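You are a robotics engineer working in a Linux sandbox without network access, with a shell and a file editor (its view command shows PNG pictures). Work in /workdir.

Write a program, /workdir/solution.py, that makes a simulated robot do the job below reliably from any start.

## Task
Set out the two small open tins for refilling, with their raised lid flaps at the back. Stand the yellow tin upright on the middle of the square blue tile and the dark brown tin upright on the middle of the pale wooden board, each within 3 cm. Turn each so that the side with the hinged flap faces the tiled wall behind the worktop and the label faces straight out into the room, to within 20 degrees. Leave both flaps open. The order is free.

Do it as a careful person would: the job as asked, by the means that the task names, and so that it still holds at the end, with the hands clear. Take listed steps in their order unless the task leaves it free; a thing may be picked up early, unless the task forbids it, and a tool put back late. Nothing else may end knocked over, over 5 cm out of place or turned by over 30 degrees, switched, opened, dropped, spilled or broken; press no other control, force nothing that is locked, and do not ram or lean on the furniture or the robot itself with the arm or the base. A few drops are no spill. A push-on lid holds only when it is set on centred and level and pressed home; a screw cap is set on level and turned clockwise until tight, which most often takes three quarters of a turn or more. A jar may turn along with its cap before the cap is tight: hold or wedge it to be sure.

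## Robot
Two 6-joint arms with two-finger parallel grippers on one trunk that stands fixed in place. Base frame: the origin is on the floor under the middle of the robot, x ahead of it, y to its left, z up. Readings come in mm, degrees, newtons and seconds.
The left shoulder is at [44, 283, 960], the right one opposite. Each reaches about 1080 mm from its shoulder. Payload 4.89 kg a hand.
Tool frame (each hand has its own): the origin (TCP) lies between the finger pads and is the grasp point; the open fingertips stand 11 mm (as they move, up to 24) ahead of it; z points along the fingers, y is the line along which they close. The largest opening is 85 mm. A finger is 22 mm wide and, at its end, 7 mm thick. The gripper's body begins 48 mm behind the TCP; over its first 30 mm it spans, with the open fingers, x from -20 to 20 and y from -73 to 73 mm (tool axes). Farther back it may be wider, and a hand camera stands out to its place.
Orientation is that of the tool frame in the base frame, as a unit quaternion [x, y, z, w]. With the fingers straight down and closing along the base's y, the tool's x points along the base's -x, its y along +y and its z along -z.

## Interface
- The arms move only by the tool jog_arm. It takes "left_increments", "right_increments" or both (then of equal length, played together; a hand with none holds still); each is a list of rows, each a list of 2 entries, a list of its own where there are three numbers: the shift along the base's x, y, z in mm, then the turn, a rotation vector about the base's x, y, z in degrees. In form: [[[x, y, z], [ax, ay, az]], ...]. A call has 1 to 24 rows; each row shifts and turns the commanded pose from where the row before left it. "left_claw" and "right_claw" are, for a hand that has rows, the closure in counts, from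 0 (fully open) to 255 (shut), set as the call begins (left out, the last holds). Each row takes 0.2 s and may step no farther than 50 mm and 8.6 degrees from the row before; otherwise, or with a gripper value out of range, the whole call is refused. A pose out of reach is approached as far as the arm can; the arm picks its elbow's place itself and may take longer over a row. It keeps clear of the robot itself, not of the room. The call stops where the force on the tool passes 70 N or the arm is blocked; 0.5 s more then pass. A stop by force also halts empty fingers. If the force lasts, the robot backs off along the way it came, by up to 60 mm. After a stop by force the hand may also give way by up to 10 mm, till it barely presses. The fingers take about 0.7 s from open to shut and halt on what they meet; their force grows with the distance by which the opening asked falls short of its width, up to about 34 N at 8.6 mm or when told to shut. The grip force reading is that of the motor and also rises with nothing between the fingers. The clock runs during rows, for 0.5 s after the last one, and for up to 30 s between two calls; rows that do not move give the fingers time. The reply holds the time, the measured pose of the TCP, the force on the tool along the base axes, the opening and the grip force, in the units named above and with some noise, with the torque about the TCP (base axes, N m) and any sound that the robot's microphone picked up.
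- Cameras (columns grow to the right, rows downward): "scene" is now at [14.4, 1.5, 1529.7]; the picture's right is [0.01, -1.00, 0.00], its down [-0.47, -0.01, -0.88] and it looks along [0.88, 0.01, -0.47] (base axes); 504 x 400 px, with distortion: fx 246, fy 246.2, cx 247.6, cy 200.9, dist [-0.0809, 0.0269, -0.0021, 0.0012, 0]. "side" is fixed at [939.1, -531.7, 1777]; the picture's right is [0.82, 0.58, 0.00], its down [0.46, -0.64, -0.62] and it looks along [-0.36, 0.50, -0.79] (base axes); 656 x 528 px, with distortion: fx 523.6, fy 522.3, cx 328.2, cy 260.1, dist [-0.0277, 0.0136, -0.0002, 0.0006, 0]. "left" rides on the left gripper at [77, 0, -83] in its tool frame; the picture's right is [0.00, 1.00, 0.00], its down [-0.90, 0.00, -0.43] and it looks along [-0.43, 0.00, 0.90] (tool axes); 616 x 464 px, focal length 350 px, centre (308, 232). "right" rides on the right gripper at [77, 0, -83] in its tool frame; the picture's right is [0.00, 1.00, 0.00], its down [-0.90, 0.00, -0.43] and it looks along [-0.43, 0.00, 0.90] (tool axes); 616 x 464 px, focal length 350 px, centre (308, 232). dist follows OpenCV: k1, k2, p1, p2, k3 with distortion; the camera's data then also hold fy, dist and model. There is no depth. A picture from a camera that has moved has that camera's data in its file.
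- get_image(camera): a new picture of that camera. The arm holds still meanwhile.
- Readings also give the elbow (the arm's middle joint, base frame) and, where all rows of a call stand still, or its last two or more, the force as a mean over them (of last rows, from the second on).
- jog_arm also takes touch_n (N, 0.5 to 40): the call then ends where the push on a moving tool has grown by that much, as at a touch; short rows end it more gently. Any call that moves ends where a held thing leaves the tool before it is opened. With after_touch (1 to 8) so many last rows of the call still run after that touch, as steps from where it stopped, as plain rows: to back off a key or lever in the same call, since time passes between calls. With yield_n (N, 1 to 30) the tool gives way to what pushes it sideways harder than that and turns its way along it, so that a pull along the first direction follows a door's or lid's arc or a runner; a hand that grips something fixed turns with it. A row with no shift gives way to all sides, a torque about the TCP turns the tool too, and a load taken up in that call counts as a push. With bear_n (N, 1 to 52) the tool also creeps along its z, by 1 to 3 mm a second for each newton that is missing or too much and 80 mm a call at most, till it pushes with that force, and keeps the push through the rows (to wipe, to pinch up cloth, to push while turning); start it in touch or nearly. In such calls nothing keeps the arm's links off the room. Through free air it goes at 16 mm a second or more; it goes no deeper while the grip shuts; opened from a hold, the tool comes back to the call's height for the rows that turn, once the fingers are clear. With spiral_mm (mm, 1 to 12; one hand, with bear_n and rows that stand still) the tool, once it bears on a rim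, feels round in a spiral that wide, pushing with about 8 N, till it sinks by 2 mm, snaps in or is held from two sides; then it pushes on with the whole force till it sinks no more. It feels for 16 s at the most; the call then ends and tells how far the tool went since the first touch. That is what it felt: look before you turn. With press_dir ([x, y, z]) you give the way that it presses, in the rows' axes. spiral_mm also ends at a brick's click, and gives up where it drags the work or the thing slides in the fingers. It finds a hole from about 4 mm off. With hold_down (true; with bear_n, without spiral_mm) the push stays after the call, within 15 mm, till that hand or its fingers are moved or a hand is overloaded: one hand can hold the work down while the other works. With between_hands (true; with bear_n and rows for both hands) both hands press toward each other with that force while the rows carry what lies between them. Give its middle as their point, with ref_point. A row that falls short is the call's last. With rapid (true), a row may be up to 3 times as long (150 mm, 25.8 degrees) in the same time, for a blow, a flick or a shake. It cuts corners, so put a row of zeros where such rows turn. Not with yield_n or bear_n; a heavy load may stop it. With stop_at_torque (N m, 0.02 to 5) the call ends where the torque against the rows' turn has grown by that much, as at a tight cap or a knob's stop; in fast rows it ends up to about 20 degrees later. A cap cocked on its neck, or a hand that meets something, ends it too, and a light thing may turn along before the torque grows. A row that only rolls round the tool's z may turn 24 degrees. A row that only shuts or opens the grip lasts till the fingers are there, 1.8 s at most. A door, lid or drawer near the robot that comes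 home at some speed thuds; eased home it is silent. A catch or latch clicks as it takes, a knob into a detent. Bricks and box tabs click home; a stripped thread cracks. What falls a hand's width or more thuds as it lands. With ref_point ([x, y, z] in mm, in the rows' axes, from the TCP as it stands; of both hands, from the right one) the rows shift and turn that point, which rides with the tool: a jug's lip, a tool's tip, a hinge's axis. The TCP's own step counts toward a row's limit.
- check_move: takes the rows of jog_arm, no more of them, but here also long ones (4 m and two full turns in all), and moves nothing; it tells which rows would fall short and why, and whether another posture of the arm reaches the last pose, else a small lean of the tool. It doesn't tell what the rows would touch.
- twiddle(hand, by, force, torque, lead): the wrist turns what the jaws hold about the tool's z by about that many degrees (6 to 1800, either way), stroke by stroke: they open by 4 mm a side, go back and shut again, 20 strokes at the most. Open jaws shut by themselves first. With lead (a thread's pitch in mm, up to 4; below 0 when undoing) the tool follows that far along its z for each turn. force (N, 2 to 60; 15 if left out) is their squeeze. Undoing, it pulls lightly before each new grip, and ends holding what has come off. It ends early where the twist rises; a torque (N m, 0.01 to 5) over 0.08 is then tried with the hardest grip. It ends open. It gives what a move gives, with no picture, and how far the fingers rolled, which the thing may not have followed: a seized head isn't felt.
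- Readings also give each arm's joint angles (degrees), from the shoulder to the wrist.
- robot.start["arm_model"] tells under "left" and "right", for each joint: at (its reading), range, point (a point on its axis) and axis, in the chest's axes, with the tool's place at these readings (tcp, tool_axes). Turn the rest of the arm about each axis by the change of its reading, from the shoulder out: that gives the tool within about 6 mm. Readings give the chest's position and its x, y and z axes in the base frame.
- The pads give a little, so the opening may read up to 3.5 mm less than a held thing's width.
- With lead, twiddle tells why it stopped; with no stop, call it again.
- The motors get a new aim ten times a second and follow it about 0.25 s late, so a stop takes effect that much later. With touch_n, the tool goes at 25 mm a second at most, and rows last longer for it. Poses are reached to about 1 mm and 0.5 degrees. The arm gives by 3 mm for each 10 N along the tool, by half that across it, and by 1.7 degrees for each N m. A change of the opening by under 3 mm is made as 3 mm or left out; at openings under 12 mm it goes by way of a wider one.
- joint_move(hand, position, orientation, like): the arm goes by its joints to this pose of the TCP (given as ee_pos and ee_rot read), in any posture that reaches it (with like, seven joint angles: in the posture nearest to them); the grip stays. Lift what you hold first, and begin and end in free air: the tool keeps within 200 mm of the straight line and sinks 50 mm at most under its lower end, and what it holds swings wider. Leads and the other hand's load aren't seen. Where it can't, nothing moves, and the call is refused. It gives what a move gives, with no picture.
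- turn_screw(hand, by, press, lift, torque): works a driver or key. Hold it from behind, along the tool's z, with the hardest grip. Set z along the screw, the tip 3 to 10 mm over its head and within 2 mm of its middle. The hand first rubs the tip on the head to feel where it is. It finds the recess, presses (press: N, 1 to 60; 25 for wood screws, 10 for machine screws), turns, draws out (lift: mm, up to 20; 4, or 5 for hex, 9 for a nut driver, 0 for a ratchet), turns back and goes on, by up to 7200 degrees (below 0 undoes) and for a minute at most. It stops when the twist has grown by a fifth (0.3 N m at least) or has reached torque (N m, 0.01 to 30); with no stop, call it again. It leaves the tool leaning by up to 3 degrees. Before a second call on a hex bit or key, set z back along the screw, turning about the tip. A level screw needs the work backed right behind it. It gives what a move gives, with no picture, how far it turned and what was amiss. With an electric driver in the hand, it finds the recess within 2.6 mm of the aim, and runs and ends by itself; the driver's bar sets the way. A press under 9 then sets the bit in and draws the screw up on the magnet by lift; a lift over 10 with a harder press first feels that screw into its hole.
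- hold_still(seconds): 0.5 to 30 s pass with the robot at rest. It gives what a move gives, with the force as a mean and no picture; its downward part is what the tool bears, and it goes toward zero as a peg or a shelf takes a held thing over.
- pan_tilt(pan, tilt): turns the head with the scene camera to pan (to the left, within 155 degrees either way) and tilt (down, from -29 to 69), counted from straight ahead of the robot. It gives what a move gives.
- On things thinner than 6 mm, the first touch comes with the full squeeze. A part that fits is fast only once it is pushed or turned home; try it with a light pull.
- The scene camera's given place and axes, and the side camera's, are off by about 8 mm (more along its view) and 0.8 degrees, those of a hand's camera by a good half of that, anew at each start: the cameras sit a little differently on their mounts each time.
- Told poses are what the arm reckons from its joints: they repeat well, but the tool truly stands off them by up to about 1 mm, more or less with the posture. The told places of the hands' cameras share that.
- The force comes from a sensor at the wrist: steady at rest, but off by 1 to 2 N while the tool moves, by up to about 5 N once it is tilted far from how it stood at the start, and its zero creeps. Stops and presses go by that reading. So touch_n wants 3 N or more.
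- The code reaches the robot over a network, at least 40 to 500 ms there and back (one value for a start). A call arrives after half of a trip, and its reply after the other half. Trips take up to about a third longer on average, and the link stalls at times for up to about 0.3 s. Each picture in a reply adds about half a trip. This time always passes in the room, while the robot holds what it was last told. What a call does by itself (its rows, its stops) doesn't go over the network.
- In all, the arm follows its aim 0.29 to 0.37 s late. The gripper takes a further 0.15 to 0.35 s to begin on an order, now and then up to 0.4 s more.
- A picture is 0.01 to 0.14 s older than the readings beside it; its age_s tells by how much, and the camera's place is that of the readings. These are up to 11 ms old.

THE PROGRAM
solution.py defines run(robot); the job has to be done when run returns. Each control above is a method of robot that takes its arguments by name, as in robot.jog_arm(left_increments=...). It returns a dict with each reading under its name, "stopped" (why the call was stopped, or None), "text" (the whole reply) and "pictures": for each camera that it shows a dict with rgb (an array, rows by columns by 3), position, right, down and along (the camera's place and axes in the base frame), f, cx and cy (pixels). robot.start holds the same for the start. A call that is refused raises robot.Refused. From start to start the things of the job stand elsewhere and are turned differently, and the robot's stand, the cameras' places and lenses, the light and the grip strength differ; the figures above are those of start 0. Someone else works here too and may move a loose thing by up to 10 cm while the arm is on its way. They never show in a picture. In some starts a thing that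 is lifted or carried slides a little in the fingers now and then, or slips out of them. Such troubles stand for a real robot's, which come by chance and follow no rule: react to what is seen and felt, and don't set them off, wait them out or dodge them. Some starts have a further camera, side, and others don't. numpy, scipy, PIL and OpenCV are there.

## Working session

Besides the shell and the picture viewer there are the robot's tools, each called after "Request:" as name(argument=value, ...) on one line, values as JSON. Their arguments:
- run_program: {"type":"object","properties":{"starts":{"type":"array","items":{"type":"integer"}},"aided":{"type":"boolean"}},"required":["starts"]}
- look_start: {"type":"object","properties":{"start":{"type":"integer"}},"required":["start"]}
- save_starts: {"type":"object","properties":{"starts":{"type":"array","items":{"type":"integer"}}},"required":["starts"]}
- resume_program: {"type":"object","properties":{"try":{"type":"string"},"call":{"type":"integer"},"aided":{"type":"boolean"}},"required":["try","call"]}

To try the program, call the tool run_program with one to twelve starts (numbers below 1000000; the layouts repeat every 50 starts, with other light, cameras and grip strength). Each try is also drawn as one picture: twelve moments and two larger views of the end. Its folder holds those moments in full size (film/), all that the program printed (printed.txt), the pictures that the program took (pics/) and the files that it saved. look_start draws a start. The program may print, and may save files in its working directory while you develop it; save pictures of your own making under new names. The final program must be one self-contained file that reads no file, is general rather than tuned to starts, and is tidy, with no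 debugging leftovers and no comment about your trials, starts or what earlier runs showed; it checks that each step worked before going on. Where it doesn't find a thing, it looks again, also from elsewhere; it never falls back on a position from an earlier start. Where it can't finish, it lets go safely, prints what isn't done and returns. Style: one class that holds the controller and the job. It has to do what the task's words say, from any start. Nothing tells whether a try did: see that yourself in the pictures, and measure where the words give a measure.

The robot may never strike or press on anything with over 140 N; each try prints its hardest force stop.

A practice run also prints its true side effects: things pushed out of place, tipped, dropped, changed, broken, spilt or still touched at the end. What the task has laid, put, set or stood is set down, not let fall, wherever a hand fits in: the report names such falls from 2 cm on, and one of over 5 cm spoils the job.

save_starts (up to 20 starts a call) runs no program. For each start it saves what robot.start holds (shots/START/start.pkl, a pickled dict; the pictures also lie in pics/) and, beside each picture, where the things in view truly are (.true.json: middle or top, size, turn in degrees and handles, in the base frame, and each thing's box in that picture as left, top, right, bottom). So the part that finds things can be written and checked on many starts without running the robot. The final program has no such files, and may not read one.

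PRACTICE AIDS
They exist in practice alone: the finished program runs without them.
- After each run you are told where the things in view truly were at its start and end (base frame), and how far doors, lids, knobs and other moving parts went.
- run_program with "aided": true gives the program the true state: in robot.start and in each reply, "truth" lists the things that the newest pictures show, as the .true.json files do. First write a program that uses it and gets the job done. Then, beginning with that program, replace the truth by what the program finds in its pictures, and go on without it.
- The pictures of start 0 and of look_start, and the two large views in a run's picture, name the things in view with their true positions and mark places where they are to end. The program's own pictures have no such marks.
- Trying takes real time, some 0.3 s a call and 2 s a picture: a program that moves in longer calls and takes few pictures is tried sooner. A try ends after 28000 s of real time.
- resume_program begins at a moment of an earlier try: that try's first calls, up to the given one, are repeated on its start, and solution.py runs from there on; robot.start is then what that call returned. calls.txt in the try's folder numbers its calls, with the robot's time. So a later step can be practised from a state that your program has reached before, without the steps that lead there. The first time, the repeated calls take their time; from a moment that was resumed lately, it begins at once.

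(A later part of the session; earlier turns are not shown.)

```bash
cd /workdir && cut -c1-190 runs/008_start20/dev.txt | sed -n 1,140p | grep -vE "pic [0-9]+ *$" | sed -n 14,200p; echo; grep -E "fit|CHECK|PLAN|PICK|STOP|again" runs/008_start24/dev.txt | cut -c1-170 | sed -n 10,32p
```

```text
      fit yellow tin 2 64350 [ 660. -337.  906.  -25.] 15.0 s 0.90 m 0.34 w 0.87
      fit tile 2 35100 [ 868. -195.  900.   10.] None s 0.90 m 0.35 w 0.90
      fit yellow tin 2 1 [ 662. -337.  900.  -25.] 15.0 s 0.88 m 0.88 w 0.86
CHECK yellow tin it stands 250 mm from the middle and is turned by 25 degrees [ 662.  -336.8  900.   -25.2] [ 867.52 -195.29  900.      9.9 ] 15.0
PLAN yellow tin (5, array([-44.,   0.,  98.]), array([ 0.,  0., -1.]), array([ 868., -195.,  912.,    0.]))
    jog_arm right 19 {'right_claw': 135} t 23.5 [622.2, -318.1, 1165.2] F [-0.5, -0.3, 1.1] w 39.6 
    jog_arm right 5 {} t 25.7 [622.2, -318.3, 1046.5] F [-0.2, -0.8, 0.2] w 39.6 
      fit yellow tin 1 9801 [ 655. -342.  900.  -28.] 15.0 s 0.71 m 0.30 w 0.71
    jog_arm right 1 {} t 28.1 [616.1, -322.0, 1044.7] F [0.5, -0.4, 0.9] w 39.6 
    jog_arm right 5 {'touch_n': 5} t 31.3 [616.2, -321.7, 999.3] F [0.1, 0.1, 0.6] w 39.6 
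    hold_still right 0 {'seconds': 0.6} t 33.0 [616.1, -321.7, 999.3] F [-0.11, -0.04, 0.66] w 39.6 
    jog_arm right 3 {'right_claw': 255} t 35.5 [616.1, -321.8, 999.2] F [-0.43, -0.02, 0.87] w 2.9 
    jog_arm right 4 {} t 37.4 [615.6, -321.8, 1041.4] F [-0.2, 0.2, -2.5] w 2.9 
    hold_still right 0 {'seconds': 0.6} t 39.2 [615.7, -321.9, 1041.4] F [-0.11, 0.11, -2.66] w 2.9 
PICK_UP True
    jog_arm right 18 {} t 44.2 [816.0, -200.7, 1042.0] F [-0.4, -0.6, -2.2] w 2.9 
    jog_arm right 11 {'touch_n': 4} t 47.1 [816.3, -201.1, 1011.6] F [-0.4, -0.4, -0.4] w 2.9 STOP stopped in row 9 (right hand): the force on the tool changed by as much as was asked; the c
    jog_arm right 3 {'right_claw': 135} t 49.6 [816.4, -201.2, 1011.7] F [-0.23, -0.41, 0.47] w 40.0 
    jog_arm right 4 {} t 51.8 [816.3, -201.2, 1057.6] F [-0.4, -0.1, 0.3] w 40.0 
      fit yellow tin 1 9801 [ 862. -201.  912.    0.] 15.0 s 0.74 m 0.44 w 0.74
    jog_arm right 5 {} t 55.0 [787.4, -209.4, 1164.9] F [-0.1, -0.3, 0.1] w 40.0 
    jog_arm right 16 {'right_claw': 0} t 59.5 [579.3, -299.9, 1379.5] F [-0.2, -0.3, -0.3] w 85.2 
      fit worktop front 1 1953 [ 591. -193.  900.    0.] None s 0.97 m 0.46 w 0.97
      fit yellow tin 1 64350 [ 874. -194.  906.    1.] 15.0 s 0.88 m 0.30 w 0.88
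    jog_arm right 6 {} t 63.2 [744.3, -194.2, 1260.2] F [-0.6, -0.3, 0.5] w 85.2 
      fit yellow tin 2 64350 [ 873. -194.  906.    0.] 15.0 s 0.83 m 0.28 w 0.78
      fit tile 2 35100 [ 865. -198.  900.   10.] None s 0.64 m 0.48 w 0.60
      fit yellow tin 2 1 [ 869. -196.  912.    1.] 15.0 s 0.87 m 0.87 w 0.82
CHECK yellow tin None [ 868.89 -195.71  912.      0.69] [ 865.12 -197.6   900.     10.1 ] 15.0
    jog_arm right 6 {'right_claw': 0} t 67.2 [579.9, -300.7, 1379.6] F [-0.9, -0.2, 0.6] w 85.2 
    jog_arm left 1 {'left_claw': 0} t 68.7 [580.1, 200.7, 1380.5] F [0.0, -0.6, 0.4] w 85.2 
      fit worktop front 1 1953 [578. 148. 900.   0.] None s 0.98 m 0.53 w 0.98
      fit brown tin 1 64350 [706. 227. 906. 167.] 15.0 s 0.63 m 0.15 w 0.63
    jog_arm left 4 {} t 71.9 [575.7, 226.2, 1260.0] F [0.2, 0.0, 1.0] w 85.2 
      fit brown tin 2 64350 [705. 227. 906. 165.] 15.0 s 0.69 m 0.24 w 0.63
      fit board 2 70200 [748.  22. 900.   0.] None s 1.10 m 0.31 w 1.08
      fit brown tin 2 1 [708. 227. 900. 163.] 15.0 s 0.71 m 0.71 w 0.65
CHECK brown tin it stands 209 mm from the middle and is turned by 163 degrees [707.6  226.7  900.   163.32] [748.29  22.2  900.     0.  ] 15.0
PLAN brown tin (36, array([-44.,   0.,  98.]), array([-0.  , -0.26, -0.97]), array([748.,  22., 912.,   0.]))
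    jog_arm left 13 {'left_claw': 135} t 77.6 [750.7, 214.4, 1164.5] F [-1.0, 0.4, 1.0] w 40.0 
    jog_arm left 5 {} t 80.0 [749.4, 213.7, 1046.1] F [-0.4, 0.5, 0.2] w 40.0 
      fit brown tin 1 9801 [706. 225. 900. 162.] 15.0 s 0.72 m 0.26 w 0.72
    jog_arm left 1 {} t 82.3 [747.9, 211.9, 1046.2] F [0.3, 0.5, 0.1] w 40.0 
    jog_arm left 5 {'touch_n': 5} t 85.4 [748.2, 212.0, 998.4] F [0.0, 0.5, 0.4] w 40.0 
    hold_still left 0 {'seconds': 0.6} t 87.0 [748.2, 212.0, 998.5] F [-0.18, 0.41, 0.64] w 40.0 
    jog_arm left 3 {'left_claw': 255} t 89.5 [748.1, 212.0, 998.4] F [-0.08, 0.19, 0.56] w 2.9 
    jog_arm left 4 {} t 91.5 [747.9, 211.6, 1041.2] F [0.0, 0.2, -2.5] w 2.9 
    hold_still left 0 {'seconds': 0.6} t 93.2 [748.0, 211.7, 1041.6] F [-0.02, 0.4, -2.11] w 2.9 
PICK_UP True
    jog_arm left 24 {} t 99.2 [668.7, 37.9, 1042.5] F [0.0, 0.3, -2.7] w 2.9 
    jog_arm left 8 {} t 102.1 [702.7, 21.2, 1041.6] F [-0.7, -0.4, -3.0] w 2.9 
    jog_arm left 11 {'touch_n': 4} t 105.0 [703.1, 20.4, 1010.4] F [0.1, -0.4, -2.1] w 2.9 STOP stopped in row 9 (left hand): the force on the tool changed by as much as was asked; the comma
    jog_arm left 3 {'left_claw': 135} t 107.5 [703.1, 20.4, 1010.6] F [-0.33, -0.27, -0.87] w 40.0 
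    jog_arm left 4 {} t 109.5 [702.6, 20.6, 1057.9] F [-0.4, 0.0, -1.3] w 40.0 
      fit brown tin 1 9801 [751.  23. 912.   1.] 15.0 s 0.67 m 0.28 w 0.67
    jog_arm left 5 {} t 112.6 [702.7, 20.5, 1164.3] F [-0.6, -0.6, -1.4] w 40.0 
    jog_arm left 14 {'left_claw': 0} t 116.6 [579.5, 200.4, 1380.5] F [-0.2, 0.1, -0.1] w 85.2 
      fit worktop front 1 1953 [576. 147. 900.   0.] None s 0.97 m 0.50 w 0.97
      fit brown tin 1 64350 [744.  18. 906.  -1.] 15.0 s 0.74 m 0.25 w 0.74
    jog_arm left 6 {} t 120.3 [613.4, 17.4, 1259.6] F [-0.8, -0.2, 0.4] w 85.2 
      fit brown tin 2 64350 [744.  21. 906.  -1.] 15.0 s 0.78 m 0.35 w 0.74
      fit board 2 70200 [749.  22. 900.  -1.] None s 0.94 m 0.30 w 0.92
      fit brown tin 2 1 [741.  21. 912.  -1.] 15.0 s 0.81 m 0.81 w 0.76
CHECK brown tin None [740.5   20.94 912.    -0.5 ] [749.    22.   900.    -0.55] 15.0
    jog_arm left 6 {'left_claw': 0} t 124.5 [579.8, 200.1, 1379.7] F [-0.6, -0.4, 0.3] w 85.2 
    jog_arm right 1 {'right_claw': 0} t 126.0 [579.7, -300.5, 1379.9] F [-0.5, 0.5, 0.5] w 85.2 
      fit worktop front 1 1953 [ 590. -200.  900.    0.] None s 0.97 m 0.60 w 0.97
      fit yellow tin 1 64350 [ 876. -193.  906.    0.] 15.0 s 0.91 m 0.36 w 0.91
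    jog_arm right 6 {} t 129.7 [746.1, -192.3, 1260.0] F [-0.5, -0.2, 0.4] w 85.2 
      fit yellow tin 2 64350 [ 874. -194.  906.    0.] 15.0 s 0.85 m 0.28 w 0.78
      fit tile 2 35100 [ 865. -198.  900.    9.] None s 0.63 m 0.46 w 0.59
      fit yellow tin 2 1 [ 868. -195.  912.    0.] 15.0 s 0.89 m 0.89 w 0.84
CHECK yellow tin None [ 868.   -195.09  912.      0.  ] [ 865.11 -197.69  900.      9.41] 15.0
    jog_arm right 6 {'right_claw': 0} t 133.6 [579.2, -300.5, 1380.3] F [0.1, 0.0, 0.3] w 85.2 
Done: the yellow tin stands on the tile.
Done: the brown tin stands on the board.

      fit yellow tin 2 1 [ 986. -382.  900. -142.] 15.0 s 0.71 m 0.71 w 0.70
CHECK yellow tin it stands 216 mm from the middle and is turned by 142 degrees [ 985.69 -382.4   900.   -141.6 ] [ 858.76 -207.9   900.     76.2 ] 15.0
PLAN yellow tin (52, array([-44.,   0.,  98.]), array([ 0.  ,  0.71, -0.71]), array([ 859., -208.,  912.,    0.]))
      fit yellow tin 1 9801 [ 921. -413.  900. -139.] 15.0 s 0.48 m 0.07 w 0.48
The yellow tin is no longer where it was seen; looking again.
      fit worktop front 1 1953 [ 686. -200.  900.    0.] None s 0.81 m 0.48 w 0.81
      fit yellow tin 1 64350 [ 920. -413.  906. -138.] 15.0 s 0.72 m 0.15 w 0.72
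      fit yellow tin 2 64350 [ 921. -414.  906. -139.] 15.0 s 0.70 m 0.17 w 0.67
      fit tile 2 35100 [ 859. -208.  900.   77.] None s 1.04 m 0.51 w 0.99
      fit yellow tin 2 1 [ 925. -414.  900. -139.] 15.0 s 0.71 m 0.71 w 0.70
CHECK yellow tin it stands 216 mm from the middle and is turned by 139 degrees [ 925.17 -414.35  900.   -138.54] [ 858.7  -208.35  900.     76.88] 15.0
PLAN yellow tin (25, array([-44.,   0.,  98.]), array([ 0.  ,  0.5 , -0.87]), array([ 859., -208.,  912.,    0.]))
      fit yellow tin 1 9801 [ 927. -417.  900. -137.] 15.0 s 0.63 m 0.09 w 0.63
PICK_UP True
    jog_arm right 11 {'touch_n': 4} t 56.9 [816.5, -210.5, 1010.2] F [0.0, 0.4, -0.6] w 2.9 STOP stopped in row 9 (right hand): the force on the tool changed by as much a
      fit yellow tin 1 9801 [ 859. -209.  912.    1.] 15.0 s 0.67 m 0.17 w 0.67
      fit worktop front 1 1953 [ 687. -202.  900.    0.] None s 0.82 m 0.46 w 0.82
      fit yellow tin 1 64350 [ 867. -208.  906.    0.] 15.0 s 0.90 m 0.33 w 0.90
      fit yellow tin 2 64350 [ 866. -209.  906.    0.] 15.0 s 0.90 m 0.38 w 0.90
      fit tile 2 35100 [ 859. -208.  900.   77.] None s 0.75 m 0.42 w 0.74
      fit yellow tin 2 1 [ 862. -209.  912.    0.] 15.0 s 0.92 m 0.92 w 0.91
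CHECK yellow tin None [ 862.46 -209.34  912.      0.  ] [ 859.28 -207.8   900.     76.78] 15.0
      fit worktop front 1 1953 [690. 142. 900.   0.] None s 0.83 m 0.38 w 0.83
```

```bash
cd /workdir && cat mk.sh && wc -l src/* && cat src/head.py src/geom.py src/see.py
```

```text
#!/bin/bash
cd /workdir/src; cat head.py geom.py see.py ctrl.py arm.py plan.py find.py job.py > ../final.py; cd ..
cp final.py solution.py; for x in "$@"; do cat src/$x.py >> solution.py; done
python -c "import ast;ast.parse(open('solution.py').read())"; python -m pyflakes final.py 2>/dev/null; wc -l final.py
   47 src/arm.py
   56 src/ctrl.py
   90 src/dev_aided.py
   39 src/devlog.py
   73 src/find.py
  102 src/geom.py
   83 src/head.py
  139 src/job.py
   97 src/plan.py
  200 src/see.py
  123 src/see_old.py
 1049 total
"""Stand two open tins on a tile and a board, with their flaps toward the wall.

A tin is wider than the jaws, so it is pinched by one wall at the rim. The hand
may lean within that wall's plane, which is how far places are reached.

Lengths are in mm and angles in degrees, in the base frame. The pose of a thing
is [x, y, z, heading]: the middle of its foot and, for a tin, the direction in
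which its hinge lies. A tool pose is a pair (position, rotation matrix).
"""

from collections import namedtuple
from itertools import product

import cv2
import numpy as np
from scipy.spatial.transform import Rotation

Errand = namedtuple("Errand", "tin base hand")
Grip = namedtuple("Grip", "position rotation out")
Plan = namedtuple("Plan", "cost grip target route")
Shape = namedtuple("Shape", "points normals tangents looks lean")
View = namedtuple("View", "position projection fields looks free")
Fit = namedtuple("Fit", "pose lean score margin weakest")

ERRANDS = (Errand("yellow tin", "tile", "right"), Errand("brown tin", "board", "left"))

# The things. In a tin's own frame x points to the hinge and z up from the foot.
WORKTOP_Z = 900.0
SLAB_HALF = {"tile": (75.0, 75.0), "board": (125.0, 100.0)}
SLAB_THICKNESS = 12.0
TIN_DEPTH, TIN_WIDTH, TIN_HEIGHT = 45.0, 52.5, 110.0
LABEL_MIDDLE, LABEL_HALF = 52.5, (37.0, 17.5)
FLAP_LENGTH, FLAP_LEAN = 90.0, 15.0
UP = np.array([0.0, 0.0, 1.0])
HINGE = np.array([TIN_DEPTH + 2, 0.0, TIN_HEIGHT + 1])
FLAP_UP = np.array([np.sin(np.radians(FLAP_LEAN)), 0.0, np.cos(np.radians(FLAP_LEAN))])
TIN_OUTLINE = np.array(
    [np.array([x, y, z]) for x in (-TIN_DEPTH, 0, TIN_DEPTH) for y in (-TIN_WIDTH, 0, TIN_WIDTH)
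     for z in (0, TIN_HEIGHT)]
    + [HINGE + FLAP_LENGTH * FLAP_UP + [0, y, 0] for y in (-TIN_WIDTH, 0, TIN_WIDTH)]
)

# The hand as balls (x, y, z, radius in the tool frame), with the jaws half open.
HAND_BALLS = np.array(
    [[0, side * y, z, r] for side in (1, -1)
     for y, z, r in ((25, 13, 12), (26, -8, 13), (36, -32, 19), (50, -62, 19), (20, -85, 20))]
    + [[0, 0, z, 40] for z in (-135, -175, -215)]
    + [[25, 0, -115, 14], [55, 0, -113, 10], [80, 0, -98, 18], [-44, 0, -98, 18], [-44, 0, -110, 18]],
    dtype=float,
)
CLAW_HALF, CLAW_SHUT, CLAW_OPEN = 135, 255, 0
ROLL_LIMIT = 170.0
REACH_MARGIN = 10.0
CLEARANCE, ROOM = 7.0, 18.0     # between hand and tin: the least, and what is preferred

GRIP_DEPTH = 12.0      # of the TCP under the rim
HOVER = 48.0           # over the grip: the fingertips are then clear of the rim
CARRY_Z = WORKTOP_Z + 44.0
TRAVEL_Z = WORKTOP_Z + 265.0
FREE_STRIP = 215.0     # appliances stand farther than this behind the front edge
REGRIP_COST = 50.0

# How surfaces may look, matt or with a sheen: ranges of log(red / green), log(green / blue), log(brightness).
LOOKS = {
    "yellow tin": [((-0.05, 0.55), (0.42, 2.0), (3.9, 6.0)), ((0.05, 0.45), (0.16, 2.0), (4.8, 6.0))],
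    "yellow tin inside": [((0.15, 1.3), (0.35, 2.5), (2.0, 6.0))],
    "brown tin": [((0.07, 0.31), (0.02, 0.25), (3.2, 4.8)), ((-0.04, 0.2), (-0.04, 0.13), (4.3, 5.2))],
    "brown tin inside": [((-0.05, 0.7), (-0.1, 0.55), (0.0, 3.3)), ((0.0, 0.33), (-0.02, 0.27), (0.0, 4.6))],
    "label": [((-0.15, 0.18), (-0.12, 0.3), (4.5, 6.0))],
    "tile": [((-1.0, 0.24), (-1.0, 0.0), (3.3, 5.0))],
    "board": [((0.12, 0.36), (0.23, 0.44), (3.8, 5.2))],
    "worktop": [((0.28, 0.85), (0.05, 0.45), (2.7, 4.2))],
    "worktop front": [((0.3, 1.2), (0.2, 1.2), (4.0, 5.6))],
}
LOOK_BLUR = (0.05, 0.05, 0.25)
FAINT_EDGE = 0.035
LEANS = (FLAP_LEAN, 7.0, -1.0, -10.0, -20.0, -32.0, -45.0)

NEAR_ENOUGH, SQUARE_ENOUGH = 15.0, 9.0    # leaves a margin for the cameras' errors
MOST_TRIES = 14
LOOKOUT_SHIFTS = ((0, 0, 0), (-40, 190, 0), (-40, -190, 0), (50, 0, 40))
TIN_WEIGHT = 2.6
FINGERTIP = 22.0


# ---------------------------------------------------------------- geometry

def wrap(angle):
    return (angle + 180.0) % 360.0 - 180.0


def unit(vectors):
    return vectors / np.linalg.norm(vectors, axis=-1, keepdims=True)


def turn_about(axis, angles):
    """Rotation matrices about the axis 'x', 'y' or 'z', shaped like the angles."""
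    angles = np.asarray(angles, dtype=float)
    matrices = Rotation.from_euler(axis, angles.reshape(-1, 1), degrees=True).as_matrix()
    return matrices.reshape(angles.shape + (3, 3))


def place(poses, points):
    """Points (n, 3) of a thing's own frame in the base frame, for poses (..., 4)."""
    poses = np.asarray(poses, dtype=float)
    return points @ np.swapaxes(turn_about("z", poses[..., 3]), -1, -2) + poses[..., None, :3]


def tool_at(poses, grip, raised=0.0):
    """Tool poses for a grip on a tin at these poses (all broadcast), drawn out by so much."""
    turn = turn_about("z", poses[..., 3])
    local = grip.position + np.asarray(raised)[..., None] * grip.out
    return poses[..., :3] + (turn @ local[..., None])[..., 0], turn @ grip.rotation


def box_distance(points, middle, half):
    return np.linalg.norm(np.maximum(np.abs(points - middle) - half, 0.0), axis=-1)


def slab_distance(name, slab, point):
    """How far beside a tile or board at the pose slab a point lies."""
    return box_distance(((point[:3] - slab[:3]) @ turn_about("z", slab[3]))[:2], 0, SLAB_HALF[name])


def tin_distance(pose, points):
    """Distance of points from the four walls and the raised flap of a tin."""
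    local = (points - pose[:3]) @ turn_about("z", pose[3])
    folded = np.concatenate([np.abs(local[..., :2]), local[..., 2:]], axis=-1)
    on_flap = (local - HINGE) @ turn_about("y", FLAP_LEAN)
    waist, reach = TIN_HEIGHT / 2, FLAP_LENGTH / 2 + 5
    return np.minimum.reduce([
        box_distance(folded, [TIN_DEPTH, 0, waist], [1, TIN_WIDTH, waist]),
        box_distance(folded, [0, TIN_WIDTH, waist], [TIN_DEPTH, 1, waist]),
        box_distance(on_flap, [0, 0, reach], [3, TIN_WIDTH, reach]),
    ])


def hand_balls(tool):
    return HAND_BALLS[:, :3] @ np.swapaxes(tool[1], -1, -2) + tool[0][..., None, :]


def hand_clearance(tool, tins):
    """Smallest gap between the hand and any of these tins, for each tool pose."""
    balls = hand_balls(tool)
    gaps = [(tin_distance(tin, balls) - HAND_BALLS[:, 3]).min(axis=-1) for tin in tins]
    return np.minimum.reduce(gaps + [np.full(balls.shape[:-2], np.inf)])


def tin_grips():
    """Every pinch at which the hand clears the tin, stacked in one Grip, and their costs.

    The flap is pinched only as a last resort: it brings a far tin within reach
    when it hides the walls from the hand.
    """
    back, left = np.eye(3)[:2]
    rim = TIN_HEIGHT * UP
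    near = (0, 9, -9, 18, -18)
    edges = (
        (rim - (TIN_DEPTH - 1) * back, left, UP, near, 0.0),
        (rim + (TIN_WIDTH - 1) * left + 6 * back, back, UP, near, 1.0),
        (rim - (TIN_WIDTH - 1) * left + 6 * back, back, UP, near, 1.0),
        (HINGE + FLAP_LENGTH * FLAP_UP, left, FLAP_UP, (32, -32), 45.0),
    )
    grips, costs = [], []
    for middle, along, out, shifts, cost in edges:
        for shift, lean, flip in product(shifts, np.arange(-45, 46, 7.5), (1, -1)):
            sin, cos = np.sin(np.radians(lean)), np.cos(np.radians(lean))
            z, x = sin * along - cos * out, flip * (cos * along + sin * out)
            grip = Grip(middle + shift * along - GRIP_DEPTH * out, np.column_stack([x, np.cross(z, x), z]), out)
            way_in = hand_balls(tool_at(np.zeros(4), grip, np.linspace(0, HOVER, 4)))
            gaps = tin_distance(np.zeros(4), way_in) - HAND_BALLS[:, 3]
            if gaps.min() >= CLEARANCE:
                behind_fingers = gaps[:, HAND_BALLS[:, 2] < -20].min()
                grips.append(grip)
                costs.append(cost + 0.3 * abs(lean) + 0.6 * abs(shift) + 1.2 * max(0.0, ROOM - behind_fingers))
    return Grip(*(np.array(column) for column in zip(*grips))), np.array(costs)


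def polyline(corners, step=22.0, turn=5.5):
    """Evenly spaced poses along straight legs between these poses."""
    poses = [corners[0][None]]
    for start, end in zip(corners[:-1], corners[1:]):
        count = int(np.ceil(max(np.linalg.norm((end - start)[:3]) / step, abs(end[3] - start[3]) / turn)))
        poses.append(np.linspace(start, end, count + 1)[1:])
    return np.concatenate(poses)


# ---------------------------------------------------------------- seeing
#
# A thing is a set of flat panels. It is found where a picture has edges along
# the panels' borders, and smooth surfaces of the right colour within them.

def panel(middle, along, up, look, spacing):
    """Border and face samples of a rectangle with these half sides, which faces along x up."""
    normal = np.cross(along, up)
    counts = [max(2, round(2 * np.linalg.norm(half) / spacing)) for half in (along, up)]
    across, upward = (np.linspace(-half, half, 2 * count + 1)[1::2] for half, count in zip((along, up), counts))
    borders = [(middle + 0.92 * step + side * other, normal, steps[1] - steps[0])
               for steps, other in ((across, up), (upward, along)) for side in (1, -1) for step in steps]
    faces = [(middle + one + two, normal / np.prod(counts), list(LOOKS).index(look))
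             for one, two in product(across, upward) if look]
    return borders, faces


def make_shape(panels, shown, lean=None):
    """Join panels, of whose area one usually sees the share shown."""
    borders, faces = (sum(column, []) for column in zip(*panels))
    points, normals, extras = zip(*borders, *faces)
    area = shown * np.linalg.norm(normals[len(borders):], axis=1).sum()
    return Shape(np.float32(points), np.float32(normals / area), np.float32(extras[:len(borders)]),
                 np.float32(extras[len(borders):]), lean)


def tin_shape(name, spacing, lean=FLAP_LEAN):
    back, left = np.diag([TIN_DEPTH - 0.5, TIN_WIDTH - 0.5, 0.0])[:2]
    waist = TIN_HEIGHT / 2 * UP
    borders, faces = panel(waist - back, -left, waist, name, spacing)
    beside_label = [face for face in faces if abs(face[0][2] - LABEL_MIDDLE) > LABEL_HALF[1] + 4]
    panels = [(borders, beside_label),
              panel(2 * waist, back, left, name + " inside", spacing),
              panel(LABEL_MIDDLE * UP - back, -LABEL_HALF[0] * unit(left), LABEL_HALF[1] * UP, "label", spacing)]
    panels += [panel(waist + out, along, waist, name, spacing)
               for out, along in ((back, left), (left, -back), (-left, back))]
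    outer, _, up = turn_about("y", lean).T
    half = FLAP_LENGTH / 2 * up
    panels += [panel(HINGE + half + 3 * side * outer, side * left, half, name, spacing) for side in (1, -1)]
    return make_shape(panels, 0.28, lean)


def slab_shape(name, spacing):
    along, across = np.diag(SLAB_HALF[name] + (0.0,))[:2]
    waist = SLAB_THICKNESS / 2 * UP
    sides = [panel(waist + out, side, waist, None, spacing)
             for out, side in ((along, across), (across, -along), (-along, -across), (-across, along))]
    return make_shape([panel(2 * waist, along, across, name, spacing)] + sides, 0.5)


def edge_shape(spacing):
    """A stretch of the worktop's front edge; x points to the wall."""
    back, left, down = np.diag([20.0, 300.0, -15.0])
    borders, faces = panel(down, left, down, "worktop front", spacing)
    upper_edge = [border for border in borders if border[0][2] == 0]
    return make_shape([(upper_edge, faces), ([], panel(back, back / 2, left, "worktop", spacing)[1])], 0.4)


def colour_cast(picture):
    """The tint of a hand camera at its lookout, where grey fingers and the wall fill the last rows."""
    rows = np.float32(picture["rgb"][-len(picture["rgb"]) // 8:]).reshape(-1, 3) + 1
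    rows = rows[rows.max(axis=1) <= np.median(rows.max(axis=1))]
    return np.median(rows / rows.mean(axis=1, keepdims=True), axis=0)


def make_view(picture, cast, scale=1.0):
    """A picture made ready for matching: its edge directions, sharp to blurred, and a map for each look."""
    rgb = cv2.resize(np.float32(picture["rgb"]) / cast, None, fx=scale, fy=scale, interpolation=cv2.INTER_AREA)
    red, green, blue = np.moveaxis(np.log(cv2.GaussianBlur(rgb, (0, 0), 0.9) + 6), -1, 0)
    tones = np.dstack([red - green, green - blue, (red + green + blue) / 3])
    across, down = (cv2.Sobel(tones * np.float32([2, 1, 1]), cv2.CV_32F, *order, scale=1 / 8)
                    for order in ((1, 0), (0, 1)))
    field = np.dstack([(down ** 2 - across ** 2).sum(-1), -2 * (across * down).sum(-1)])
    field /= (across ** 2 + down ** 2).sum(-1, keepdims=True) + FAINT_EDGE ** 2
    fields = [cv2.GaussianBlur(field, (0, 0), blur) for blur in (0.7, 1.5, 3.0)]

    tones = cv2.GaussianBlur(tones, (0, 0), 1.0)
    rough = cv2.GaussianBlur(np.linalg.norm(fields[0], axis=-1), (0, 0), 1.5)
    looks = [np.max([(np.minimum(tones - low, high - tones) / LOOK_BLUR).min(-1)
                     for low, high in map(np.transpose, ranges)], axis=0).clip(-1, 1) + 1.5 * (0.3 - rough)
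             for ranges in LOOKS.values()]

    lens = np.array([[picture["f"], 0, picture["cx"]], [0, picture["f"], picture["cy"]], [0, 0, 1 / scale]])
    axes = np.array([picture["right"], picture["down"], picture["along"]])
    free = np.pad(np.ones(np.subtract(red.shape, 4), np.uint8), 2)
    return View(np.array(picture["position"]), scale * lens @ axes, fields, np.float32(np.vstack(looks)), free)


def pixels(view, points):
    image = (points - view.position) @ view.projection.T
    return image[:, :2] / np.maximum(image[:, 2:], 10.0)


def hide(view, hulls):
    """The view without what lies in or behind the convex hulls of these sets of points."""
    free = view.free.copy()
    for points in hulls:
        outline = cv2.convexHull(np.int32(pixels(view, points)))
        cv2.fillConvexPoly(free, outline, 0)
        cv2.polylines(free, [outline], True, 0, 8)
    return view._replace(free=free)


def finger_hulls(tool, opening):
    corners = np.array([[x, opening / 2 + y, z] for x in (-13, 13)
                        for y, z in ((-3, 22), (10, 22), (-3, -35), (37, -35))])
    return [corners * [1, side, 1] @ tool[1].T + tool[0] for side in (1, -1)]


def support(view, shape, poses, blur):
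    """For each pose: how well the picture agrees with it (about -1 to 1), and how much of it shows."""
    turn = turn_about("z", poses[:, 3])
    eye = np.float32((view.position - poses[:, :3])[:, None] @ turn)[:, 0]
    lens = np.float32(view.projection @ turn).transpose(1, 0, 2)
    u, v, depth = lens @ shape.points.T - (lens * eye).sum(-1, keepdims=True)
    depth = np.maximum(depth, 10.0)
    u, v = u / depth, v / depth
    seen = np.maximum(eye @ shape.normals.T - (shape.normals * shape.points).sum(1), 0)
    seen *= cv2.remap(view.free, u, v, cv2.INTER_NEAREST)
    if shape.lean is not None:
        near, far = (np.float32((points - HINGE) @ turn_about("y", shape.lean)).T for points in (shape.points, eye))
        share = near[0] / (near[0] - far[0, :, None] + 1e-3)
        aside, up = (near[k] + share * (far[k, :, None] - near[k]) for k in (1, 2))
        seen *= (share < 0) | (share > 1) | (np.abs(aside) > TIN_WIDTH) | (up < 0) | (up > FLAP_LENGTH)
    border, face = np.s_[:, :len(shape.tangents)], np.s_[:, len(shape.tangents):]

    du, dv, slope = lens @ shape.tangents.T
    du, dv = du - u[border] * slope, dv - v[border] * slope
    length = np.sqrt(du * du + dv * dv) + 1e-3
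    field = cv2.remap(view.fields[blur], u[border], v[border], cv2.INTER_LINEAR)
    aligned = (field[..., 0] * (du * du - dv * dv) + field[..., 1] * 2 * du * dv) / length ** 2
    length *= seen[border] > 0
    edges = (length * aligned).sum(1) / (length.sum(1) + 1e-3)

    matched = cv2.remap(view.looks, u[face], v[face] + shape.looks * len(view.free), cv2.INTER_NEAREST)
    area = seen[face] / np.linalg.norm(eye - shape.points.mean(0), axis=1, keepdims=True)
    colours = (area * matched).sum(1) / (area.sum(1) + 1e-3)
    return 0.65 * edges + 0.35 * colours, area.sum(1) / 2 + (seen[border] > 0).mean(1)


def pooled(agreement, shown):
    """One score from several views (first axis); it grows with how much of the thing they show."""
    return 1.35 * (agreement * shown).mean(0) / (shown.mean(0) + 0.35)


def evidence(views, shape, poses, blur=0):
    batches = np.array_split(poses, len(poses) // 1000 + 1)
    table = np.array([np.hstack([support(view, shape, batch, blur) for batch in batches]) for view in views])
    return pooled(table[:, 0], table[:, 1])


def climb(view, shape, poses):
    """From each of these poses to the nearest best fit in one view."""
    moves = np.array([(x, y, 0, turn * 0.8) for x, y, turn in product((0, 1, -1), repeat=3)])
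    for step, blur in ((6.0, 2), (6.0, 2), (3.0, 1), (3.0, 1), (1.5, 0), (1.5, 0)):
        tried = poses[:, None] + step * moves
        scores = evidence([view], shape, tried.reshape(-1, 4), blur).reshape(len(poses), -1)
        poses = tried[np.arange(len(poses)), scores.argmax(1)]
    return poses


def differ(poses, pose, period=360.0):
    """Whether poses are clearly other than this one, for a thing that repeats after so many degrees."""
    offset = poses - pose
    turn = wrap(offset[..., 3] * 360 / period) * period / 360
    return (np.hypot(offset[..., 0], offset[..., 1]) > 28) | (np.abs(turn) > 22)


def pose_grid(*ranges):
    return np.stack(np.meshgrid(*ranges), axis=-1).reshape(-1, 4)


def locate(views, rough_shape, shapes, grid, period=360.0):
    """The best fit of one of the shapes to all views, searched from a grid of poses.

    Each view is fitted by itself at the end, as a camera's told place is a little off.
    """
    rest = grid[np.argsort(-evidence(views, rough_shape, grid, blur=2))[:3000]]
    seeds = []
    while len(rest) and len(seeds) < 24:
        seeds.append(rest[0])
        rest = rest[differ(rest, rest[0], period)]
    fits = []
    for shape in shapes:
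        poses = np.array([climb(view, shape, np.array(seeds)) for view in views])
        agreement, shown = np.swapaxes([support(view, shape, each, 0) for view, each in zip(views, poses)], 0, 1)
        alone = pooled(agreement[None], shown[None])
        weights = alone.clip(1e-3)[..., None] ** 3
        scores = pooled(agreement, shown) - (0.02 if shape is not shapes[0] else 0.0)
        fits += [Fit(pose, shape.lean, score, 0.0, weakest)
                 for pose, score, weakest in zip((weights * poses).sum(0) / weights.sum(0), scores, alone.min(0))]
    best = max(fits, key=lambda fit: fit.score)
    rival = max((fit.score for fit in fits if differ(fit.pose, best.pose, period)), default=0.0)
    return best._replace(margin=best.score - rival)


def is_sure(fit):
    return fit.score > 0.45 and fit.margin > 0.08
```

```bash
cd /workdir && cat src/ctrl.py src/arm.py src/plan.py
```

```text
class TinSetter:
    """The controller and the job."""

    def __init__(self, robot):
        self.robot = robot
        self.state = robot.start
        self.arms = {hand: self.measure_arm(hand) for hand in ("left", "right")}
        self.grips, self.grip_costs = tin_grips()
        self.casts, self.things, self.leans = {}, {}, {}
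        self.front = self.wall_heading = None
        self.tries = dict.fromkeys(ERRANDS, 0)
        self.faults = dict.fromkeys(ERRANDS, "it was not looked at")

    # ------------------------------------------------------------ motion

    def tool(self, hand):
        return (np.array(self.state[hand + "_ee_pos"], dtype=float),
                Rotation.from_quat(self.state[hand + "_ee_rot"]).as_matrix())

    def follow(self, hand, path, **options):
        """Run through the poses of a path after its first one; False if a call was stopped."""
        for first in range(1, len(path[0]), 24):
            now = self.tool(hand)
            positions = np.vstack([now[0], path[0][first:first + 24]])
            rotations = Rotation.from_matrix(np.vstack([now[1][None], path[1][first:first + 24]]))
            shifts = np.diff(positions, axis=0)
            turns = (rotations[1:] * rotations[:-1].inv()).as_rotvec(degrees=True)
            shifts *= 49.0 / np.maximum(np.linalg.norm(shifts, axis=1, keepdims=True), 49.0)
            turns *= 8.5 / np.maximum(np.linalg.norm(turns, axis=1, keepdims=True), 8.5)
            rows = np.stack([shifts, turns], axis=1).tolist()
            self.state = self.robot.jog_arm(**{hand + "_increments": rows}, **options)
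            if self.state["stopped"]:
                return False
        return True

    def move(self, hand, end, step=40.0, **options):
        return self.follow(hand, self.sweep(hand, self.tool(hand), end, step), **options)

    def set_jaws(self, hand, claw):
        still = [[[0.0, 0.0, 0.0], [0.0, 0.0, 0.0]]] * 3
        self.state = self.robot.jog_arm(**{hand + "_increments": still, hand + "_claw": claw})

    def load(self, hand):
        """Downward force on the tool at rest."""
        self.state = self.robot.hold_still(seconds=0.6)
        return -self.state[hand + "_mean force"][2]

    def holds(self, hand):
        return 1.2 < self.state[hand + "_grip_width"] < 14.0

    def go_to_lookout(self, hand, shift=(0.0, 0.0, 0.0)):
        """Put the open hand high before its half of the worktop."""
        position = np.add([580.0, 200.0 if hand == "left" else -300.0, WORKTOP_Z + 480], shift)
        return self.move(hand, (position, turn_about("y", 164.0)), **{hand + "_claw": CLAW_OPEN})

    # ------------------------------------------------------------ the arms' reach

    def measure_arm(self, hand):
        """Shoulder place and link lengths, from the robot's own arm model."""
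        model = self.robot.start["arm_model"][hand]
        point, axis = np.array(model["point"]), np.array(model["axis"])

        def link(inner, outer):
            return np.linalg.norm(np.cross(point[outer] - point[inner], axis[1]))

        return {
            "shoulder": point[0] + self.robot.start["chest position"],
            "offset": (point[6] - point[0]) @ axis[1],
            "length": link(1, 3) + link(3, 4),
            "wrist": abs((point[6] - point[5]) @ axis[5]),
            "tool": abs((model["tcp"] - point[5]) @ axis[6]),
        }

    def wrist_frame(self, hand, position, fingers):
        """Spare reach, and the tool's axes at zero wrist roll, for a TCP place and finger direction."""
        arm = self.arms[hand]
        wrist = position - arm["tool"] * fingers - arm["shoulder"]
        radius = np.maximum(np.hypot(wrist[..., 0], wrist[..., 1]), abs(arm["offset"]))
        bearing = np.arctan2(wrist[..., 1], wrist[..., 0]) - np.arcsin(arm["offset"] / radius)
        across = np.stack([-np.sin(bearing), np.cos(bearing), np.zeros_like(bearing)], axis=-1)
        ahead = unit(np.cross(fingers, across))
        span = np.linalg.norm(wrist - arm["wrist"] * ahead - arm["offset"] * across, axis=-1)
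        axes = np.stack(np.broadcast_arrays(-ahead, np.cross(ahead, fingers), fingers), axis=-1)
        return arm["length"] - span, axes

    def reach(self, hand, tool):
        """Spare reach and wrist roll at these tool poses."""
        spare, axes = self.wrist_frame(hand, tool[0], tool[1][..., 2])
        rolled = np.swapaxes(axes, -1, -2) @ tool[1]
        return spare, np.degrees(np.arctan2(rolled[..., 1, 0], rolled[..., 0, 0]))

    def sweep(self, hand, start, end, step=40.0, turn=6.5):
        """Tool path along a straight line, the wrist rolling the way that its joint allows."""
        rolls = [self.reach(hand, tool)[1] for tool in (start, end)]
        tilt = np.degrees(np.arccos(np.clip(start[1][:, 2] @ end[1][:, 2], -1, 1)))
        angle = np.hypot(tilt, rolls[1] - rolls[0])
        count = int(np.ceil(max(np.linalg.norm(end[0] - start[0]) / step, angle / turn, 1)))
        positions = np.linspace(start[0], end[0], count + 1)
        fingers = unit(np.linspace(start[1][:, 2], end[1][:, 2], count + 1))
        axes = self.wrist_frame(hand, positions, fingers)[1]
        return positions, axes @ turn_about("z", np.linspace(*rolls, count + 1))

    # ------------------------------------------------------------ planning

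    def other_tins(self, errand):
        return [self.things[e.tin] for e in ERRANDS if e != errand and e.tin in self.things]

    def gap_to_slabs(self, point):
        gaps = [slab_distance(name, self.things[name], point) for name in SLAB_HALF if name in self.things]
        return min(gaps, default=np.inf)

    def gateway(self, errand, tool, pose):
        """The place over the flaps with the freest straight line to a tool pose by a tin, and whether it is free."""
        position, rotation = tool
        home = unit((self.arms[errand.hand]["shoulder"] - position) * [1, 1, 0])
        ways = np.array(list(product((0, 30, 60, 90, 120, 160), (0, 50, -50, 100, -100, 150, -150))))
        tops = position + ways @ np.array([home, np.cross(UP, home)])
        tops[:, 2] = max(TRAVEL_Z, position[2])
        lines = (np.linspace(tops, position, 12), rotation)
        spare, roll = self.reach(errand.hand, lines)
        gap = hand_clearance(lines, [pose] + self.other_tins(errand))
        faults = (np.maximum(CLEARANCE - gap, 0).sum(0) + np.maximum(REACH_MARGIN - spare, 0).sum(0)
                  + 100 * ((np.abs(roll).max(0) > ROLL_LIMIT) | (np.ptp(roll, axis=0) > 90)))
        best = np.argmin(1000 * faults + 5 * np.maximum(ROOM - gap, 0).sum(0) + np.hypot(*ways.T))
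        return (tops[best], rotation), faults[best] == 0

    def carry_routes(self, start, target):
        """Tin paths at carrying height, each with a cost. Long ones keep to the free front strip."""
        short = wrap(target[3] - start[3])
        nearest = np.clip(min(start[0], target[0]), self.front + 95, self.front + 135)
        for swing in (short, short - 360 * np.sign(short))[:1 + (abs(short) > 120)]:
            first = np.array([start[0], start[1], CARRY_Z, start[3]])
            last = np.array([target[0], target[1], CARRY_Z, start[3] + swing])
            extra = 0.05 * abs(swing)
            if np.hypot(*(last - first)[:2]) < 110 or max(start[0], target[0]) < self.front + 135:
                yield extra, polyline([first, last])
            elif start[0] > target[0] + 40 and abs(start[1] - target[1]) < 260:
                yield extra, polyline([first, last])
            for lane, detour in ((nearest, 4.0), (self.front + 90, 8.0)):
                corners = [first, np.r_[lane, first[1:]], np.r_[lane, last[1:]], last]
                yield extra + detour, polyline(corners)

    def plan_move(self, errand, start, target):
        """The cheapest grip and route that take the tin from start to target in one go, or None."""
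        grips = Grip(*(column[:, None] for column in self.grips))
        others = self.other_tins(errand)
        options = []
        for extra, route in self.carry_routes(start, target):
            if any(tin_distance(tin, place(route, TIN_OUTLINE)).min() < 2 * CLEARANCE for tin in others):
                continue
            poses = np.vstack([start, route, target])
            tool = tool_at(poses, grips, np.r_[HOVER, np.zeros(len(route)), HOVER])
            spare, roll = self.reach(errand.hand, tool)
            spare = spare.min(axis=1)
            roll = np.abs(np.unwrap(roll, period=360, axis=1)).max(axis=1)
            for index in np.flatnonzero((spare >= REACH_MARGIN) & (roll <= ROLL_LIMIT)):
                path = (tool[0][index], tool[1][index])
                gap = hand_clearance(path, others).min()
                depth = (hand_balls(path)[..., 0] + HAND_BALLS[:, 3]).max(axis=1)
                intrusion = (depth - np.maximum(self.front + FREE_STRIP, poses[:, 0] + 60)).max()
                if gap >= 2 * CLEARANCE:
                    cost = (self.grip_costs[index] + extra + 0.5 * max(0.0, 35 - spare[index]) + max(0.0, intrusion)
                            + 0.5 * max(0.0, roll[index] - 150) + 0.5 * max(0.0, 35 - gap))
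                    options.append(Plan(cost, Grip(*(column[index] for column in self.grips)), target, route))
        for plan in sorted(options, key=lambda option: option.cost)[:12]:
            if all(self.gateway(errand, tool_at(pose, plan.grip, HOVER), pose)[1] for pose in (start, target)):
                return plan
        return None

    def resting_places(self, errand):
        """Places near the front where the tin can stand flat for a change of grip."""
        tin, base = self.things[errand.tin], self.things[errand.base]
        spots = [self.goal(errand)[:3]]
        low, high = sorted((tin[1], base[1]))
        for depth, y in product((95, 135), np.arange(low, high + 250, 35.0)):
            spot = np.array([self.front + depth, y, WORKTOP_Z])
            if self.gap_to_slabs(spot) > 80:
                spots.append(spot)
        spots.sort(key=lambda spot: np.linalg.norm(spot - tin[:3]) + np.linalg.norm(spot - base[:3]))
        return spots[:4]

    def plan(self, errand):
        """The next move of a tin: to its goal, or else to where a better grip can be taken."""
        start, goal = self.things[errand.tin], self.goal(errand)
        best = self.plan_move(errand, start, goal)
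        best_cost = best.cost if best else np.inf
        if best_cost < REGRIP_COST:
            return best
        for spot, swing in product(self.resting_places(errand), (0, 60, -60, 110, -110)):
            rest = np.r_[spot, goal[3] + swing]
            first = self.plan_move(errand, start, rest)
            second = first and self.plan_move(errand, rest, goal)
            if second and first.cost + second.cost + REGRIP_COST / 2 < best_cost:
                best, best_cost = first, first.cost + second.cost + REGRIP_COST / 2
        return best

    def goal(self, errand):
        return np.r_[self.things[errand.base][:2], WORKTOP_Z + SLAB_THICKNESS, self.wall_heading]
```

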